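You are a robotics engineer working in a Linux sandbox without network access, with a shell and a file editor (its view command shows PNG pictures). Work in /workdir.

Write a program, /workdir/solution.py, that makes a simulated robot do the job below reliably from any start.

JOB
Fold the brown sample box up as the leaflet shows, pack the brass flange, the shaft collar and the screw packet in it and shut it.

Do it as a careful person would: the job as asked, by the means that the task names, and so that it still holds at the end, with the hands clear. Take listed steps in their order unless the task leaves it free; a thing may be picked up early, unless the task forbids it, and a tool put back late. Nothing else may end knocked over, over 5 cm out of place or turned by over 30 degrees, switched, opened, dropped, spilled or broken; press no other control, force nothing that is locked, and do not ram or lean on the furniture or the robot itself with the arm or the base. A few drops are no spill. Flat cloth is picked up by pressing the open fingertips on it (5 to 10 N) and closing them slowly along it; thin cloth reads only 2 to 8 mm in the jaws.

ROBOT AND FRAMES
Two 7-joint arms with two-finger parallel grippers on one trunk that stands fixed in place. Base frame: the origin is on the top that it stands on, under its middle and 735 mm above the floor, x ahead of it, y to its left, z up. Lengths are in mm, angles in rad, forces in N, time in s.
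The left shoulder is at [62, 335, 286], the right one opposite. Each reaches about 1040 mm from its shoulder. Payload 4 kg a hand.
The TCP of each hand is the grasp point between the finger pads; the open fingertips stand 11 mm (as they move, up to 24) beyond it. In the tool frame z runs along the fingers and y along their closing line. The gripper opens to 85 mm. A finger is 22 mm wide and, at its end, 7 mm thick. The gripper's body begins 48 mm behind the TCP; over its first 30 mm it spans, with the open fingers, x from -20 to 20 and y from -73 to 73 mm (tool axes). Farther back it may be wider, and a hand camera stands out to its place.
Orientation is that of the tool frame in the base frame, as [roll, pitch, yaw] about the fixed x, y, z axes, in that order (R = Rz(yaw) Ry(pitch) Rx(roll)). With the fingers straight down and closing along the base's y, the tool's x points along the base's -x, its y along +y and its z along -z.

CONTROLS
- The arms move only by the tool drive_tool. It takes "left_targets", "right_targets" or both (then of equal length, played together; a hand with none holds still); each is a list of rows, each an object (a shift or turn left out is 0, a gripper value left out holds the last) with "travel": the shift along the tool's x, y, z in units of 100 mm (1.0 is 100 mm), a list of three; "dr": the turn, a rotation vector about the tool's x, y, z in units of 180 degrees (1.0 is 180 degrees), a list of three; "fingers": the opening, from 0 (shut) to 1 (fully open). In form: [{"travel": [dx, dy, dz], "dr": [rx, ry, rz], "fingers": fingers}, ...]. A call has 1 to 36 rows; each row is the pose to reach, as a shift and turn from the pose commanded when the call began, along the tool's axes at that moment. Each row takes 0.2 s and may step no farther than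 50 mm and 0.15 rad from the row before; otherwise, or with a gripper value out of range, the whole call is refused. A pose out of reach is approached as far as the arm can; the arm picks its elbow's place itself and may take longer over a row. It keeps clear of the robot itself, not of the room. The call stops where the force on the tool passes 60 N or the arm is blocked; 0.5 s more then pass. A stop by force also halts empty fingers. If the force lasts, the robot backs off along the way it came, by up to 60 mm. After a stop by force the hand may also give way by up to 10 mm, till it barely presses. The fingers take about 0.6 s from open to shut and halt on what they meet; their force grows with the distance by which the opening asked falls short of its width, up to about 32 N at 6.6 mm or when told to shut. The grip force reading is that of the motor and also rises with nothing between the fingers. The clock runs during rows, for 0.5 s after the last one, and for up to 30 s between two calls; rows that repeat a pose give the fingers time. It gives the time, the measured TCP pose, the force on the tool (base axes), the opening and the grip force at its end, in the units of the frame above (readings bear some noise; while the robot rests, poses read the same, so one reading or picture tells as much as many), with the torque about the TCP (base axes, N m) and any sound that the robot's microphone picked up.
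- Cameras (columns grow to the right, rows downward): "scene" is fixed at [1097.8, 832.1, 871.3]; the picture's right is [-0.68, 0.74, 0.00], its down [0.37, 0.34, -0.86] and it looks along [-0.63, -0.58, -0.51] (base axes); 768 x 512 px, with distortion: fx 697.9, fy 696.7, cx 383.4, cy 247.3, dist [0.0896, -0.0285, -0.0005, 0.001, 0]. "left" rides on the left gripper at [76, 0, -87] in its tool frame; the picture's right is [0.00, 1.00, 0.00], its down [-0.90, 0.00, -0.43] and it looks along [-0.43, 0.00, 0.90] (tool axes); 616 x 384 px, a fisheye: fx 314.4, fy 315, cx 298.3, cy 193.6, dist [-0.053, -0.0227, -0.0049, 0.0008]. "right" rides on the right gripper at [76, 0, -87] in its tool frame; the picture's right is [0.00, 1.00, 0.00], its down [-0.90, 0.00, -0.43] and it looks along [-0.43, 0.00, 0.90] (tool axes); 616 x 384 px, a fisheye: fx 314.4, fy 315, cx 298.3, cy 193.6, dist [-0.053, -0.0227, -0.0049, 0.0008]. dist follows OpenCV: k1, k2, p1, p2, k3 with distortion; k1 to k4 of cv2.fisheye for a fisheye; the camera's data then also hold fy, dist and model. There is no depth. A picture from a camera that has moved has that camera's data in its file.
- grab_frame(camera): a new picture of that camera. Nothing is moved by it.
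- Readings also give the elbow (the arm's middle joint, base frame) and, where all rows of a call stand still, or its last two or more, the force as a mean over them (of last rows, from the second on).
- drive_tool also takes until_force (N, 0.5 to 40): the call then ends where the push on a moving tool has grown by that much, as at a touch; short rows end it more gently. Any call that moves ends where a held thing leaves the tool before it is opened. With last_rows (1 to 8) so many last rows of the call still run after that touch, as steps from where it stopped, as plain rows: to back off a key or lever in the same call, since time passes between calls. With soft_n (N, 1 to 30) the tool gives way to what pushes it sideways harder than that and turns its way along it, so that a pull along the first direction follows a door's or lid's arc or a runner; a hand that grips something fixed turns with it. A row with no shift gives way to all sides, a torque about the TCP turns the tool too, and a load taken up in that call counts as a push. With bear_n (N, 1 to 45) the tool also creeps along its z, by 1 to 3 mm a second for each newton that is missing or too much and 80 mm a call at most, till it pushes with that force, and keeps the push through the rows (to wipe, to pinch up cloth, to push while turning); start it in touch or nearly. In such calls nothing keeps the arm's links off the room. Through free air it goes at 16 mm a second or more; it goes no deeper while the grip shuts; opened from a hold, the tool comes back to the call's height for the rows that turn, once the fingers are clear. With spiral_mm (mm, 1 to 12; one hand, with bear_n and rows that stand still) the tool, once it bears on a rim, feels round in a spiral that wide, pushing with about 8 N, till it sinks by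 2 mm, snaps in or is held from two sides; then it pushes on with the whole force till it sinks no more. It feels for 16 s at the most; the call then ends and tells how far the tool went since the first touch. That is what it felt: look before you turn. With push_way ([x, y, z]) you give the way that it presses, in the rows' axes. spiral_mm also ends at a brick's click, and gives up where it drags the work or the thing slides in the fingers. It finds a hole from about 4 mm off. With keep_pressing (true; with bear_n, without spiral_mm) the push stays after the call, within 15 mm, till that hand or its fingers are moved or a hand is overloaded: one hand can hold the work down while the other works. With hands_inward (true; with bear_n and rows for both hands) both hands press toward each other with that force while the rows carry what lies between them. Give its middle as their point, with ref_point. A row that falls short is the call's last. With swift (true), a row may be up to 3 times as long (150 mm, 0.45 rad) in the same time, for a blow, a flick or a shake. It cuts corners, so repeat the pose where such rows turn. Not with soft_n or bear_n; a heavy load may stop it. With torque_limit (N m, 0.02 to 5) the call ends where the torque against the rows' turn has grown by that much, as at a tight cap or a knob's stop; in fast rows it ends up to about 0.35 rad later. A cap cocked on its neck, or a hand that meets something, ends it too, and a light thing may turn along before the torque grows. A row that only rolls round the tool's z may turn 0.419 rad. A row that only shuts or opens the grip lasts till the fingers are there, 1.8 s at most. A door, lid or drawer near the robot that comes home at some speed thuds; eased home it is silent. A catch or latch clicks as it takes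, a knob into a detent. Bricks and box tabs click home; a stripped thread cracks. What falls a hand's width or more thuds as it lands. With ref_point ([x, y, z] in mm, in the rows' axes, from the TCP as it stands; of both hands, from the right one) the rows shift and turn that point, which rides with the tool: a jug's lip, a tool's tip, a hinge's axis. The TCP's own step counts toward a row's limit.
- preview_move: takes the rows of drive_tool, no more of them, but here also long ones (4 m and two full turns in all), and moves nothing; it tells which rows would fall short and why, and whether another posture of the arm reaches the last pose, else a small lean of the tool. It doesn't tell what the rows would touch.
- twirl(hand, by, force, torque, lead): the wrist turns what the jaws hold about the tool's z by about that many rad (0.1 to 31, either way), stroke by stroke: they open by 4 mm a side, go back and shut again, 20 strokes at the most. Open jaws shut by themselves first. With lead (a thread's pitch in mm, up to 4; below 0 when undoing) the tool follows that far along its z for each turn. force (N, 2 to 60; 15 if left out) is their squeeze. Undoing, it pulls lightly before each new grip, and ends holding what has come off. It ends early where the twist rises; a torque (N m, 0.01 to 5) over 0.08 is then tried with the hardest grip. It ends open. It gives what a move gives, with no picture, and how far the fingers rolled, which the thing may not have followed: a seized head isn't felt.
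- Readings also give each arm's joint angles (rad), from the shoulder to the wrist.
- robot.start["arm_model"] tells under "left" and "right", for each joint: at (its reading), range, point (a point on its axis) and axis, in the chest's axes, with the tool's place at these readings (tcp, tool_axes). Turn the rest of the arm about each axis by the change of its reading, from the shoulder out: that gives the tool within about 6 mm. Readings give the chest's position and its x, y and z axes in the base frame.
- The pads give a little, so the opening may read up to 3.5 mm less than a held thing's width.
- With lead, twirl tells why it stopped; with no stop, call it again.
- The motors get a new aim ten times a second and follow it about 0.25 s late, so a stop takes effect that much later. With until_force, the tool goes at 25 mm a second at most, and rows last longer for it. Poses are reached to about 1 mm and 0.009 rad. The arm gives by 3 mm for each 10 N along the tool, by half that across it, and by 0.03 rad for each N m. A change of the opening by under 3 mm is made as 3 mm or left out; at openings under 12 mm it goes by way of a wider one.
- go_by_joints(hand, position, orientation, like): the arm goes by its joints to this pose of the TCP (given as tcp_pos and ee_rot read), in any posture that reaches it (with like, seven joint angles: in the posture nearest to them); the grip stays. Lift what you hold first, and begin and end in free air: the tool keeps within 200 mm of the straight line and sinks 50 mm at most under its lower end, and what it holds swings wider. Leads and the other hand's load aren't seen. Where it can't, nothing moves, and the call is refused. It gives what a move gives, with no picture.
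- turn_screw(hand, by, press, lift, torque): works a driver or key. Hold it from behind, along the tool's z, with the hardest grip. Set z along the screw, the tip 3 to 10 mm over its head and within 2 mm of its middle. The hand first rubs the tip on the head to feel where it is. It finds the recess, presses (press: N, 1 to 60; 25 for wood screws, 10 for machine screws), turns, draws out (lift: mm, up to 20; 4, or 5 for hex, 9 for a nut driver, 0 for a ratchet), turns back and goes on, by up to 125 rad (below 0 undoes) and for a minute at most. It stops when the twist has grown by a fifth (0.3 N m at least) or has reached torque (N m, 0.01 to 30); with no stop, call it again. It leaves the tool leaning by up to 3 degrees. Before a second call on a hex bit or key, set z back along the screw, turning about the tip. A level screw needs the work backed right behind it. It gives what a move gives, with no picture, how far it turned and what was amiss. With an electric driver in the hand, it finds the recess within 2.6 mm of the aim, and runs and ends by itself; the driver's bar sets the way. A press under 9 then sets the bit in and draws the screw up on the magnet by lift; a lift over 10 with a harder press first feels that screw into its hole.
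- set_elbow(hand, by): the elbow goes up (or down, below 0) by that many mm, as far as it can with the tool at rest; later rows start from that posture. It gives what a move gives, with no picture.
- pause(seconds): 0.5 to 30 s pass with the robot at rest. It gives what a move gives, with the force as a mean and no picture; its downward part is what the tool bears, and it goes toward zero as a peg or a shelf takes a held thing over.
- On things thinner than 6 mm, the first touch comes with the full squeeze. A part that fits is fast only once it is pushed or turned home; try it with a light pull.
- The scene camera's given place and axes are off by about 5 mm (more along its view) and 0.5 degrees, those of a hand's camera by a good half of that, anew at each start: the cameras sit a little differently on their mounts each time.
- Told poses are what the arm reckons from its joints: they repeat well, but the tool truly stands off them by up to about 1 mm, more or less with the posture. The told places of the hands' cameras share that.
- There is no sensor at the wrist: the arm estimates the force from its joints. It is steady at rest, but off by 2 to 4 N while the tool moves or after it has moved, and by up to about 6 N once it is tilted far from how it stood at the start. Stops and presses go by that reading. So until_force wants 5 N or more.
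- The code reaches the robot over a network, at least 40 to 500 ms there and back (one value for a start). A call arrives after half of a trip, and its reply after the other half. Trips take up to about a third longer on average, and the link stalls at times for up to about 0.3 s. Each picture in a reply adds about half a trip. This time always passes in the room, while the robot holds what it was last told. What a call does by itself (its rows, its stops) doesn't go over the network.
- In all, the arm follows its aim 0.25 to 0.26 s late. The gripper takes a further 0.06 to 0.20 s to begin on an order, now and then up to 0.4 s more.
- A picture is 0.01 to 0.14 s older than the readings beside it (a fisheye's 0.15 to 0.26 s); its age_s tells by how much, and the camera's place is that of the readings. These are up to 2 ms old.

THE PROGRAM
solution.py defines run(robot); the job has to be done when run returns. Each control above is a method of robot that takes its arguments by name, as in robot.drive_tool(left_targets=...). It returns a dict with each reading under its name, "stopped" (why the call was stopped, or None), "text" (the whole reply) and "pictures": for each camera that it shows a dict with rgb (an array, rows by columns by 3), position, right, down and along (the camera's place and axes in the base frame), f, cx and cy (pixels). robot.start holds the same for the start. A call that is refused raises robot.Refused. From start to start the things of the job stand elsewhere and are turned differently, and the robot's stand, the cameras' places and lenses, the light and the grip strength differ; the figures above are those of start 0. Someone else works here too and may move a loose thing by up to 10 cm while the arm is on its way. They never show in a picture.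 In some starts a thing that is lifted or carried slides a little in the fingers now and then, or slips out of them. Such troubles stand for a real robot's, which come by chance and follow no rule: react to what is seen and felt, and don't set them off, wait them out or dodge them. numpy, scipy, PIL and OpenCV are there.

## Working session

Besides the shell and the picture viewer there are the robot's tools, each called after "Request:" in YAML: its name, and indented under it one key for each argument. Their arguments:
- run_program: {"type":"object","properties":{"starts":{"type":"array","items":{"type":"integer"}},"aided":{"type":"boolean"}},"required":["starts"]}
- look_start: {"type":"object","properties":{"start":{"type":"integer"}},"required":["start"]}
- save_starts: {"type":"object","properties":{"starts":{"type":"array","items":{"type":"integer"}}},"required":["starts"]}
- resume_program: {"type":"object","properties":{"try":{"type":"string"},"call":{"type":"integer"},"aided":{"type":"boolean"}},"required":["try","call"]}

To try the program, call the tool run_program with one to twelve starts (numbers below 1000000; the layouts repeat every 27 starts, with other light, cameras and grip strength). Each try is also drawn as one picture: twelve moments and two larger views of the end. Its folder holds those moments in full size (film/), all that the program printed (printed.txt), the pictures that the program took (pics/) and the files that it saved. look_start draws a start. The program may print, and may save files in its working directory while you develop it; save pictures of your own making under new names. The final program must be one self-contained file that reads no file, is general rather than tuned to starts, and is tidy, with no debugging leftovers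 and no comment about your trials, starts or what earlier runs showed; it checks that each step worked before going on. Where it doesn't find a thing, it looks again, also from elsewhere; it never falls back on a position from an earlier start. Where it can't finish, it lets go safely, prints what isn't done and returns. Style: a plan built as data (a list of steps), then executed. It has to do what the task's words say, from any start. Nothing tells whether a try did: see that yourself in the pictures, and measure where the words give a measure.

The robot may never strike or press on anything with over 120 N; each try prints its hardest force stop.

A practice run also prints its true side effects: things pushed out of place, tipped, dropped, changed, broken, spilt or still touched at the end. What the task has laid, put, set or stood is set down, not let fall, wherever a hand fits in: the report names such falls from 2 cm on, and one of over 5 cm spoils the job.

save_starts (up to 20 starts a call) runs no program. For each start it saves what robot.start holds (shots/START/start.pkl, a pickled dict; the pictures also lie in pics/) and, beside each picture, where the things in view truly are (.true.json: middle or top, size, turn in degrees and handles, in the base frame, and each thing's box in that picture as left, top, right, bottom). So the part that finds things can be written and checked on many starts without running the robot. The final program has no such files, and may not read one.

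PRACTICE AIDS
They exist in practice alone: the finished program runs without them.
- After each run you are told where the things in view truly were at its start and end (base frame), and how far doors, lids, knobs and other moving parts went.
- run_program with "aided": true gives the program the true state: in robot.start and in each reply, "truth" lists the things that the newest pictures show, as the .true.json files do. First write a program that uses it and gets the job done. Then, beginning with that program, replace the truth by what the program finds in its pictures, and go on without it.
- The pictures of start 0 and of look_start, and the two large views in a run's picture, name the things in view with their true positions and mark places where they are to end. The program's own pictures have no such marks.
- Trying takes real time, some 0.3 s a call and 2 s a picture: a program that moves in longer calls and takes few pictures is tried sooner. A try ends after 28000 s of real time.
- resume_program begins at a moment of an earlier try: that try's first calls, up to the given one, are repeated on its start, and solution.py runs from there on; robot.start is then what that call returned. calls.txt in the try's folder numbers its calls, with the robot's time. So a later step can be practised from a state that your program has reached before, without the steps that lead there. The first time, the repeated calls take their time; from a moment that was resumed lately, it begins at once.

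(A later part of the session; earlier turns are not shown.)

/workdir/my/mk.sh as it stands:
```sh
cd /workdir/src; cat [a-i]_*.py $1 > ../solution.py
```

```bash
cd /workdir/src; sed -n 291,530p h_job.py; cat i_run.py; cat dev.py
```

```text
        arms.arrive(hand, carried(raised(grasp.pose, HOVER), source))
        self.in_hand = name
        arms.move(hand, [carried(raised(grasp.pose, z), source) for z in (30, 12, 4, 0)])
        if not -6 < arms.grip(hand, 0) - grasp.width < 4:
            raise Trouble(f"the {name} is not rightly in the fingers")
        arms.load[hand] = load_of(name, grasp)
        arms.move(hand, [raised(arms.told[hand], LIFT)])

    def approach_tray(self, hand, high):
        """Take the load, just over the table, to under the last free one of these poses outside the tray.

        Gives that pose's number, and how far a touch on the table shows the load to have slid in the fingers.
        """
        arms = self.arms
        low = [raised(pose, LIFT - OVER_WALL) for pose in high]
        outside = takewhile(lambda pose: not self.in_tray(tip_of(pose), 20), low)
        last = max([0] + [i for i, pose in enumerate(outside) if (arms.leeway(hand, [pose]) > (0, 5, 0, 12, 0)).all()])
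        route = arms.route(hand, low[0], [low[last]])
        if not route or max(pose.p[2] for pose in route) > high[0].p[2]:
            last, route = 0, []
        arms.move(hand, route)
        arms.lower(hand, LIFT)
        sag = np.clip(arms.measured(hand).p[2] - (low[last].p[2] - LIFT), 0, 12)
        arms.move(hand, [raised(low[last], sag)])
        arms.told[hand] = arms.measured(hand)._replace(gap=0.0)
        return last, sag

    def lift_in(self, hand, down):
        """Lift the load only as much as the wall asks, and only while the box is seen to be there."""
        arms, ends = self.arms, (raised(self.arms.told[hand], OVER_WALL - LIFT), raised(down, OVER_WALL - CARD))
        arms.make_room(hand, glide(hand, *ends), 30)
        high = [ends[0], *arms.way_to(hand, *ends, things=0)]
        last, sag = self.approach_tray(hand, high)
        high = [raised(pose, sag) for pose in high]
        for ahead, back in (([high[last], *high[last:]], high[last::-1]),
                            ([raised(down, 20), raised(down, LIFT)], high[::-1])):
            if self.box_is_gone(*HANDS):
                arms.move(hand, back[:1] + back)
                raise Trouble("the box has been moved")
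            arms.move(hand, ahead)

    def transfer(self, name, grasp, source, target, floor=0.0):
        """Move an item to a place on the table, or on the box's floor."""
        arms, hand = self.arms, grasp.hand
        down = carried(raised(grasp.pose, floor), target)._replace(gap=0.0)
        self.take(name, grasp, source)
        try:
            if floor:
                self.lift_in(hand, down)
            else:
                arms.arrive(hand, raised(down, LIFT))
        finally:
            self.items[name] = np.r_[tip_of(arms.told[hand])[:2], target[2]]
        if arms.measured(hand).gap < grasp.width - 8:
            raise Trouble(f"the {name} has slipped out")
        arms.set_down(hand, LIFT + 0.5)
        arms.move(hand, [raised(arms.told[hand], HOVER)])
        arms.grip(hand, grasp.pose.gap)
        self.find(name, [self.view(hand)])
        self.in_hand = None

    def in_box(self, name):
        """An item's place in the box frame."""
        x, y, yaw = self.items[name]
        return np.r_[in_box_frame(np.array([x, y, 0]), self.place)[:2], yaw - self.place[2]]

    def in_tray(self, spot, beyond=0):
        return (np.abs(in_box_frame(at_height(spot, 0), self.place)[:2]) - beyond < (65, 50)).all()

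    def reach_of(self, grasp, places):
        return self.room.margin(grasp.hand, [grasp.pose, raised(grasp.pose, HOVER)], places)

    def effort(self, grasp, places):
        """Leaning, reaching across or back and having little leeway all count against a grasp."""
        return (3 * grasp.lean + 2 * np.maximum(0, -SIDE[grasp.hand] * places[:, 1])
                + 2 * np.maximum(0, 120 - places[:, 0]) + shortfall(self.reach_of(grasp, places) - 2))

    def carrying_leeway(self, way, name, grasp, source, target):
        ends = [carried(raised(grasp.pose, LIFT), end) for end in (source, target)]
        return self.arms.leeway(grasp.hand, way(grasp.hand, *ends), load_of(name, grasp))

    def park(self, name, swept, tray):
        """Move an item to a spot that the box will not cover and from which it can go into the tray."""
        item, slot = ITEMS[name], within(ITEMS[name].slot, tray)
        free = (swept > item.radius + 28) & (self.room.table > 45) & (self.room.field[..., 2] > 55)
        for other in set(self.items) - {name}:
            free &= norm(self.room.cells[..., :2] - self.items[other][:2]) > 90
        cells = self.room.cells[::4, ::4][free[::4, ::4]]
        spots = (cells[:, None] + np.outer(np.arange(0, 360, 30), UP)).reshape(-1, 3)
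        packing = list(grasps(item, item.most_lean, 1))
        efforts = np.array([self.effort(grasp, spots) + self.effort(grasp, slot[None]) for grasp in packing])
        later = (efforts.min(0) + norm(spots[:, :2] - tray[:2]) / 3
                 + shortfall((self.room.read(swept, spots) - item.radius) / 3))
        options = []
        for grasp, source in self.picks(name, 50, 2):
            cost = (self.effort(grasp, source[None]) + norm(spots[:, :2] - source[:2]) / 2
                    + self.effort(grasp, spots) + later)
            options += [(cost[i], grasp, source, i) for i in np.argsort(cost)[:180:3]]
        if not options:
            raise Trouble(f"the {name} is out of reach")

        def with_detours(option):
            cost, grasp, source, i = option
            barred = (self.carrying_leeway(way, name, grasp, source, spots[i])[:ARM].min() < 5
                      for way in (glide, over_the_top))
            onward = self.carrying_leeway(glide, name, packing[np.argmin(efforts[:, i])], spots[i], slot)
            return cost + 400 * sum(takewhile(bool, barred)) + 400 * (onward[:THINGS].min() < 0)

        _, grasp, source, i = min(sorted(options, key=lambda option: option[0])[:300], key=with_detours)
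        self.transfer(name, grasp, source, spots[i])
        if norm((self.items[name] - spots[i])[:2]) > 12:
            raise Trouble(f"the {name} did not arrive")

    def clear_table(self, k):
        swept, tray = self.planner.swept(range(k, TRAY_FOLDS), self.place)
        for name in sorted(set(ITEMS) - set(self.packed), key=lambda name: -self.items[name][0]):
            if self.room.read(swept, at_height(self.items[name], 0)) < ITEMS[name].radius + 17:
                self.park(name, swept, tray)

    # the steps

    def fold(self, k):
        """Make fold k, unless it is seen to be made already."""
        fold = self.planner.folds[k]

        def lacking():
            return [name for name, least in fold.least.items() if self.angles.get(name, 0) < least]

        if lacking():
            self.arms.clicks = 0
        if lacking() or self.arms.clicks < fold.tabs:
            way, worker = self.bring(k)
            hands = {"hold": OTHER[worker], "work": worker}
            self.hover(hands, way)
            if self.locate([self.view(hand) for hand in HANDS]) > 8:
                raise Trouble("the box has been moved")
            self.hover(hands, way)
            self.perform(hands, way[:1])
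            if self.box_is_gone(worker):
                raise Trouble("the box has been moved")
            self.bending = self.planner.before[k], fold.angles
            self.perform(hands, way[1:])
            if self.arms.clicks < fold.tabs:
                raise Trouble("the tabs have not clicked home")
            self.locate([self.view(hand) for hand in HANDS])
        for name in lacking():
            raise Trouble(f"the {name} stands at {self.angles[name]:.0f} degrees only")

    def perform(self, hands, strokes):
        arms = self.arms
        for stroke in strokes:
            if not (stroke.seeks_slots and arms.clicks >= 2):
                arms.move(hands[stroke.role], [carried(pose, self.place) for pose in stroke.poses], stroke.step)
            if stroke.press:
                arms.press(hands[stroke.role], stroke.press)
            if stroke.dwell:
                arms.wait(stroke.dwell)

    def hover(self, hands, way):
        goals = {hand: carried(poses_of(way, role)[0], self.place) for role, hand in hands.items()}
        for hand in [*goals] * 2:
            if norm(self.arms.told[hand].p - goals[hand].p) > 8 or norm(self.arms.told[hand].R[:, 0] - goals[hand].R[:, 0]) > 0.1:
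                self.arms.travel(hand, goals[hand])
        if any(norm(self.arms.told[hand].p - goal.p) > 8 for hand, goal in goals.items()):
            raise Trouble("the hands are in each other's way")

    def pack(self, name):
        """Take an item to its slot in the tray and see that it lies there."""
        def off_slot():
            return norm((self.in_box(name) - ITEMS[name].slot)[:2])

        if off_slot() > 12 and self.put_in(name):
            self.locate([self.view(hand) for hand in HANDS])
            if off_slot() > 12:
                raise Trouble(f"the {name} is not where it belongs")
        self.packed[name] = self.in_box(name)

    def put_in(self, name):
        """Move an item into its slot, by way of a handier spot where it lies awkwardly.

        Gives False for an item that lies elsewhere in the tray and cannot be taken hold of there.
        """
        item = ITEMS[name]
        if max(self.reach_of(grasp, within(item.slot, self.place)[None]) for grasp in grasps(item, 20, 1)) < 5:
            self.bring(TRAY_FOLDS - 1)
        target = within(item.slot, self.place)
        for least in (0, -999):
            options = [(self.effort(grasp, np.array([source, target])).sum(), grasp, source)
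                       for grasp, source in self.picks(name, item.most_lean, 1)
                       if self.reach_of(grasp, target[None]) > 3
                       and self.carrying_leeway(glide, name, grasp, source, target)[:THINGS].min() > least]
            if options:
                self.transfer(name, *min(options, key=lambda option: option[0])[1:], target, CARD)
                return True
            if self.in_tray(self.items[name]):
                return False
            self.park(name, *self.planner.swept(range(TRAY_FOLDS, TRAY_FOLDS), self.place))
        raise Trouble(f"no hand can take the {name} to its place")

    def stand_back(self):
        for hand in HANDS:
            self.arms.travel(hand, AT_EASE[hand])

    def let_go(self):
        """Set down or release whatever is held, and lift both hands clear; the pressing one last."""
        arms = self.arms
        for hand in sorted(HANDS, key=lambda hand: arms.reply[hand + "_wrist_force"][2]):
            pose = arms.told[hand] = arms.measured(hand)
            if len(arms.load[hand]) and pose.gap > 20:
                arms.told[hand] = pose._replace(gap=0.0)
                arms.set_down(hand, tip_of(pose)[2] - 4)
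            elif pose.gap > 2 and tip_of(pose)[2] < FREE_AIR:
                arms.grip(hand, min(85, pose.gap + 12))
            arms.load[hand] = np.zeros((0, 4))
            arms.move(hand, [raised(arms.told[hand], max(0, 120 - tip_of(pose)[2]))], step=20)

    def recover(self):
        """Let go, and see where the box and the item last handled are now."""
        self.let_go()
        if self.planner:
            self.locate(self.look_round(0))
        if self.in_hand:
            self.find(self.in_hand)
            self.in_hand = None


TRIES = 8
PLAN = [
    ("unfold the arms", Job.unfold_arms),
    ("find the blank and the items", Job.survey),
    ("check the cameras", Job.calibrate),
    ("choose where to fold", Job.lay_out),
    *[(f"fold the {FOLDS[k].name}", Job.fold, k) for k in range(TRAY_FOLDS)],
    *[(f"pack the {name}", Job.pack, name) for name in ITEMS],
    *[(f"fold the {FOLDS[k].name}", Job.fold, k) for k in range(TRAY_FOLDS, len(FOLDS))],
    ("take the hands away", Job.stand_back),
]


def attempt_step(job, what, step, *arguments):
    for attempt in range(TRIES):
        try:
            if attempt:
                job.recover()
            step(job, *arguments)
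            return True
        except Trouble as trouble:
            print(f"Trying to {what}: {trouble}.")
    return False


def run(robot):
    job = Job(robot)
    for number, entry in enumerate(PLAN):
        if not attempt_step(job, *entry):
            attempt_step(job, "let go", Job.let_go)
            print("Not done:", "; ".join(entry[0] for entry in PLAN[number:]))
            return
    print("The box is folded, packed and shut.")


# ---- dev hooks
import pickle, time
np.set_printoptions(precision=1, suppress=True, linewidth=200)
LOG=open('log.txt','w'); REC=[]; TRUTH={}; D={'step':'','calls':0,'t0':time.time()}
def log(*a): print(*a,file=LOG,flush=True)
def short(n): return ''.join(w[0] for w in n.split())
class Spy:
    def __init__(s,r): s._r=r; s.Refused=r.Refused; s.start=r.start
    def __getattr__(s,n):
        def f(**k):
            r=getattr(s._r,n)(**k); D['calls']+=1; D['t']=r.get('t',D.get('t'))
            if n=='grab_frame':
                D['truth']=r.get('truth') or []
                for t in D['truth']: TRUTH[t['name'].replace('brown sample box ','')]=t
            else:
                if r['stopped']: log('   STOP',D['calls'],n,r['stopped'][:90])
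                if 'short by' in r['text']: log('   SHORT',D['calls'],[l for l in r['text'].split('\n') if 'short by' in l][0][:160])
                if 'heard' in r['text']: log('   HEARD',D['calls'],[l for l in r['text'].split('\n') if 'heard' in l][0][:80])
                if n=='set_elbow': D['elbows']=D.get('elbows',0)+1
                if n=='go_by_joints': log('  ',n,k['hand'],np.round(r[k['hand']+'_joint angles'],2).tolist())
                for h in HANDS:
                    q=np.array(r[h+'_joint angles'])
                    if h+'_targets' in k:
                        if q[1]<0.03 or abs(q[6])>2.9 or abs(q[4])>2.6 or abs(q[2])>1.3: log('   JOINTS',D['calls'],h,q.round(2).tolist())
                        D['fmax']=max(D.get('fmax',0),norm(np.array(r[h+'_wrist_force'])))
            return r
        return f
def true_angles(): return {n:t['now'] for n,t in TRUTH.items() if 'now' in t}
_view=Job.view
def view(s,c):
    v=_view(s,c); v.n=len(REC); D['views']=D.get('views',[])[-1:]+[v]
    REC.append(dict(camera=c,pic={k:x for k,x in v.picture.items() if k!='rgb'},jpg=cv2.imencode('.png',v.picture['rgb'])[1],truth=D['truth'],step=D['step'],place=s.place,angles=dict(s.angles),items=dict(s.items),mounts={k:m.copy() for k,m in s.mounts.items()},balls=v.in_the_way,tints=dict(s.tints),call=D['calls']))
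    return v
Job.view=view
def err(s):
    b=TRUTH.get('brown sample box')
    return np.r_[s.place[:2]-b['centre'][:2],wrap(s.place[2]-b['yaw'])] if b else ''
_fit=fit_box
def fit_box(*a,**k):
    f=_fit(*a,**k); D['fits']=D.get('fits','')+f' {len(f.found)}/{len(f.missed)}/{f.spread:.2f}'; return f
def wrap_method(name,after):
    f=getattr(Job,name)
    def g(s,*a):
        r=f(s,*a); after(s,r,*a); return r
    g.__name__=name; setattr(Job,name,g)
def fits(): return D.pop('fits','')
wrap_method('locate',lambda s,r,v,*sh: log('  loc',D['calls'],f'v{len(REC)-1}',s.place,'err',err(s),f'moved {r:.1f}',fits()))
wrap_method('find',lambda s,r,n,v=(): log('  find',D['calls'],f'v{len(REC)-1}',n[6:],r,'err',r[:2]-TRUTH[n]['centre'][:2] if n in TRUTH else '',wrap(2*(r[2]-TRUTH[n]['yaw']+90))/2 if 'pack' in n and n in TRUTH else ''))
wrap_method('calibrate',lambda s,r: log('  cal',s.place,'err',err(s),fits(),s.mounts['left'].round(2).tolist(),s.mounts['right'].round(2).tolist()))
wrap_method('survey',lambda s,r: log('  survey',s.place,'err',err(s),fits()))
wrap_method('bring',lambda s,r,k: log('  way',D['calls'],[w is r[0] for w in s.planner.folds[k].ways].index(True),r[1],'margin %.0f'%s.planner.fold_margins(k,s.place[None]).max()))
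_fold=Job.fold
def fold(s,k):
    try: _fold(s,k)
    finally: log('  true',{short(n):int(a) for n,a in true_angles().items() if abs(a)>2},'\n  mine',{short(n):int(a) for n,a in s.angles.items()},'fmax %.0f'%D.pop('fmax',0))
Job.fold=fold
_grip=Arms.grip
def grip(s,h,g):
    r=_grip(s,h,g)
    if g==0: log('  grip',D['calls'],h,r,s.reply[h+'_gripper_force'],tip_of(s.measured(h)),s.reply[h+'_wrist_force'])
    return r
Arms.grip=grip
def before(name,text):
    f=getattr(Job,name)
    def g(s,*a): log('  '+name,D['calls'],text(s,*a)); return f(s,*a)
    setattr(Job,name,g)
before('transfer',lambda s,n,g,a,b,fl=0:f'{n[6:]} {g.hand} lean {g.lean} w {g.width} {a} -> {b}')
_gone=Job.box_is_gone
def gone(s,*hs):
    r=_gone(s,*hs); e=[find_edges(v,s.place,s.angles,4) for v in D['views'][-len(hs):]]
    if r or len(hs)>1: log('  gone' if r else '  there',D['calls'],f'v{len(REC)-1}',[(len(x.panel),len(x.missed)) for x in e],err(s),[tip_of(s.arms.told[h]) for h in HANDS if len(s.arms.load[h])])
    return r
Job.box_is_gone=gone
before('slide',lambda s,sl:f'{sl.hand} {sl.grip.p[0]:.0f} n={len(sl.places)} -> {sl.places[-1]}')
before('drag',lambda s,w:f'{w}'); before('shove',lambda s,w:f'{w:.0f}')
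_drive=Arms.drive
def drive(s,h,rows,o):
    n=_drive(s,h,rows,o); m=s.measured(h); d=m.p-rows[-1].p; a=norm(Rotation.from_matrix(m.R.T@rows[-1].R).as_rotvec(degrees=True))
    if tip_of(m)[2]>80 and (norm(d)>1 or a>.7): log('  mine sync',D['calls'],h,d,'%.1f'%a)
    return n
Arms.drive=drive
_perform=Job.perform
def perform(s,hands,st):
    A=s.arms; de=[norm(A.reply[h+'_elbow']-(wrist_of(A.measured(h))-FOREARM*forearm_of(h,wrist_of(A.measured(h)))[0])) for h in HANDS]
    if len(st)==1 and max(de)>45: log('  elbows',np.round(de))
    return _perform(s,hands,st)
Job.perform=perform
STATES={}
def staged(i,what,f):
    def g(job,*a):
        D['step']=what; log(f"{what} [call {D['calls']} t={D.get('t',0):.0f} real={time.time()-D['t0']:.0f}]")
        STATES[D['calls']]=pickle.dumps((i,{k:v for k,v in job.__dict__.items() if k not in('room','arms','planner','overviews')},{h:tuple(p) for h,p in job.arms.told.items()},D.get('plan'),TRUTH))
        pickle.dump(STATES,open('states.pkl','wb'))
        if what==STOP_AT: raise SystemExit
        try: r=getattr(job,f.__name__)(*a)
        except Trouble as e: log('  TROUBLE',D['calls'],str(e)[:90]); raise
        if f.__name__=='lay_out':
            p=job.planner; pickle.dump((job.room.table.astype('f4'),job.room.tall.astype('f4'),job.room.field.astype('f2'),[f.name for f in p.folds],p.onward),open('plan.pkl','wb'))
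        return r
    return g
STOP_AT=None
PLAN=[(w,staged(i,w,f),*a) for i,(w,f,*a) in enumerate(PLAN)]
_run=run
def run(robot):
    try: _run(Spy(robot))
    except SystemExit: pass
    finally: pickle.dump(REC,open('rec.pkl','wb'))
def resume0(robot,run,v,call):
    r=pickle.load(open(f'/workdir/runs/{run}/rec.pkl','rb'))[v]; j=Job(Spy(robot)); j.place,j.angles,j.items=r['place'],r['angles'],r['items']; j.mounts.update(r['mounts']); j.note_things(); D['calls']=call; return j
def resume(robot,run,call,replan=False):
    i,state,told,plan,truth=pickle.loads(pickle.load(open(f'/workdir/runs/{run}/states.pkl','rb'))[call]); TRUTH.update(truth)
    j=Job(Spy(robot)); j.__dict__.update(state); j.arms.told={h:Pose(*p) for h,p in told.items()}; D['calls']=call; D['plan']=plan or run; j.note_things()
    j.room.table,j.room.tall,field,names,onward=pickle.load(open(f"/workdir/runs/{D['plan']}/plan.pkl",'rb')); j.room.field=field.astype('f4')
    p=j.planner=Planner.__new__(Planner); p.room,p.costs,p.onward=j.room,{},onward
    folds=[next(f for f in FOLDS if f.name==n) for n in names]; p.work_back(folds,(),0)
    if replan: p.work_back(folds,range(max(0,PLAN[i][2] if 'fold the' in PLAN[i][0] else TRAY_FOLDS),len(folds)),np.zeros(len(PLACES)))
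    return j,i
def go_on(run_name,call,stop=None,replan=False):
    def run(robot):
        global Job,PLAN,STOP_AT
        j,i=resume(robot,run_name,call,replan); Job=lambda r:j; PLAN=PLAN[i:]; STOP_AT=stop
        try: _run(None)
        except SystemExit: pass
        finally: pickle.dump(REC,open('rec.pkl','wb'))
    return run
def ang(): return ' '.join(f'{short(n)}={a:.0f}' for n,a in true_angles().items() if abs(a)>.4)
def tplace(): b=TRUTH['brown sample box']; return np.r_[b['centre'][:2],b['yaw']]
def watch(j,k,fine=(),upto=None,pick=None):
    ways=FOLDS[k].ways; m=way_margins(j.room,ways,j.place[None])[...,0]; i,w=pick or np.unravel_index(np.argmax(m.clip(None,14)),m.shape)
    way=ways[i]; A=j.arms; hands={'work':HANDS[w],'hold':HANDS[1-w]}; j.hover(hands,way); log(FOLDS[k].name,len(ways),i,w,'%.0f'%m.max())
    play(j,hands,way[:upto],fine); return hands
def play(j,hands,way,fine=()):
    A=j.arms; old={}
    for n,st in enumerate(way):
        h=hands[st.role]; P=[carried(p,j.place) for p in st.poses]
        for part in ([[p] for p in P] if n in fine else [P]):
            try: A.move(h,part,st.step)
            except Trouble as e: log('TROUBLE',str(e)[:60])
            F=turn(-UP*j.place[2])@A.reply[h+'_wrist_force']; o=A.reply[h+'_opening']; t=in_box_frame(tip_of(A.measured(h)),j.place)
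            if not st.press:
                j.view(hands['work']); now={short(a):round(b) for a,b in true_angles().items()}; now['|']=str(tplace().astype(int))
                log(f"#{D['calls']} s{n}{st.role[0]} v{len(REC)-1}",t.round().astype(int),'F',F.round().astype(int),f'o{o:.0f}',' '.join(f'{a}={b}' for a,b in now.items() if old.get(a,0)!=b)); old=now
        if st.press: A.press(h,st.press); j.view(h) if n else 0; log('  pressed',in_box_frame(tip_of(A.measured(h)),j.place),A.reply[h+'_wrist_force'],ang() if n else '')
        if st.dwell: A.wait(st.dwell)
def saving(f):
    def run(robot):
        try: f(robot)
        finally: pickle.dump(REC,open('rec.pkl','wb'))
    return run
TRIES=6

def quick(j,hands,way,off=(0,0),see=()):
    A=j.arms; place=within((*off,0),j.place)
    for n,st in enumerate(way):
        h=hands[st.role]
        try: A.move(h,[carried(p,place) for p in st.poses],st.step)
        except Trouble as e: log('TROUBLE',str(e)[:60])
        if st.press: A.press(h,st.press)
        F=turn(-UP*j.place[2])@A.reply[h+'_wrist_force']; o=A.reply[h+'_opening']; t=in_box_frame(tip_of(A.measured(h)),place)
        if n in see: j.view(hands['work'])
        log(f"s{n}{st.role[0]}",t.round().astype(int),'F',F.round().astype(int),f'o{o:.0f}',' '.join(w for w in ang().split() if w[:2] in SHOW) if n in see else '')
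        if st.dwell: A.wait(st.dwell)
SHOW=('fw','wt','iw')
```

```bash
cd /workdir; sh my/mk.sh dev.py; python -c "import solution" ; rm -f log.txt
```

```text
(no output)
```

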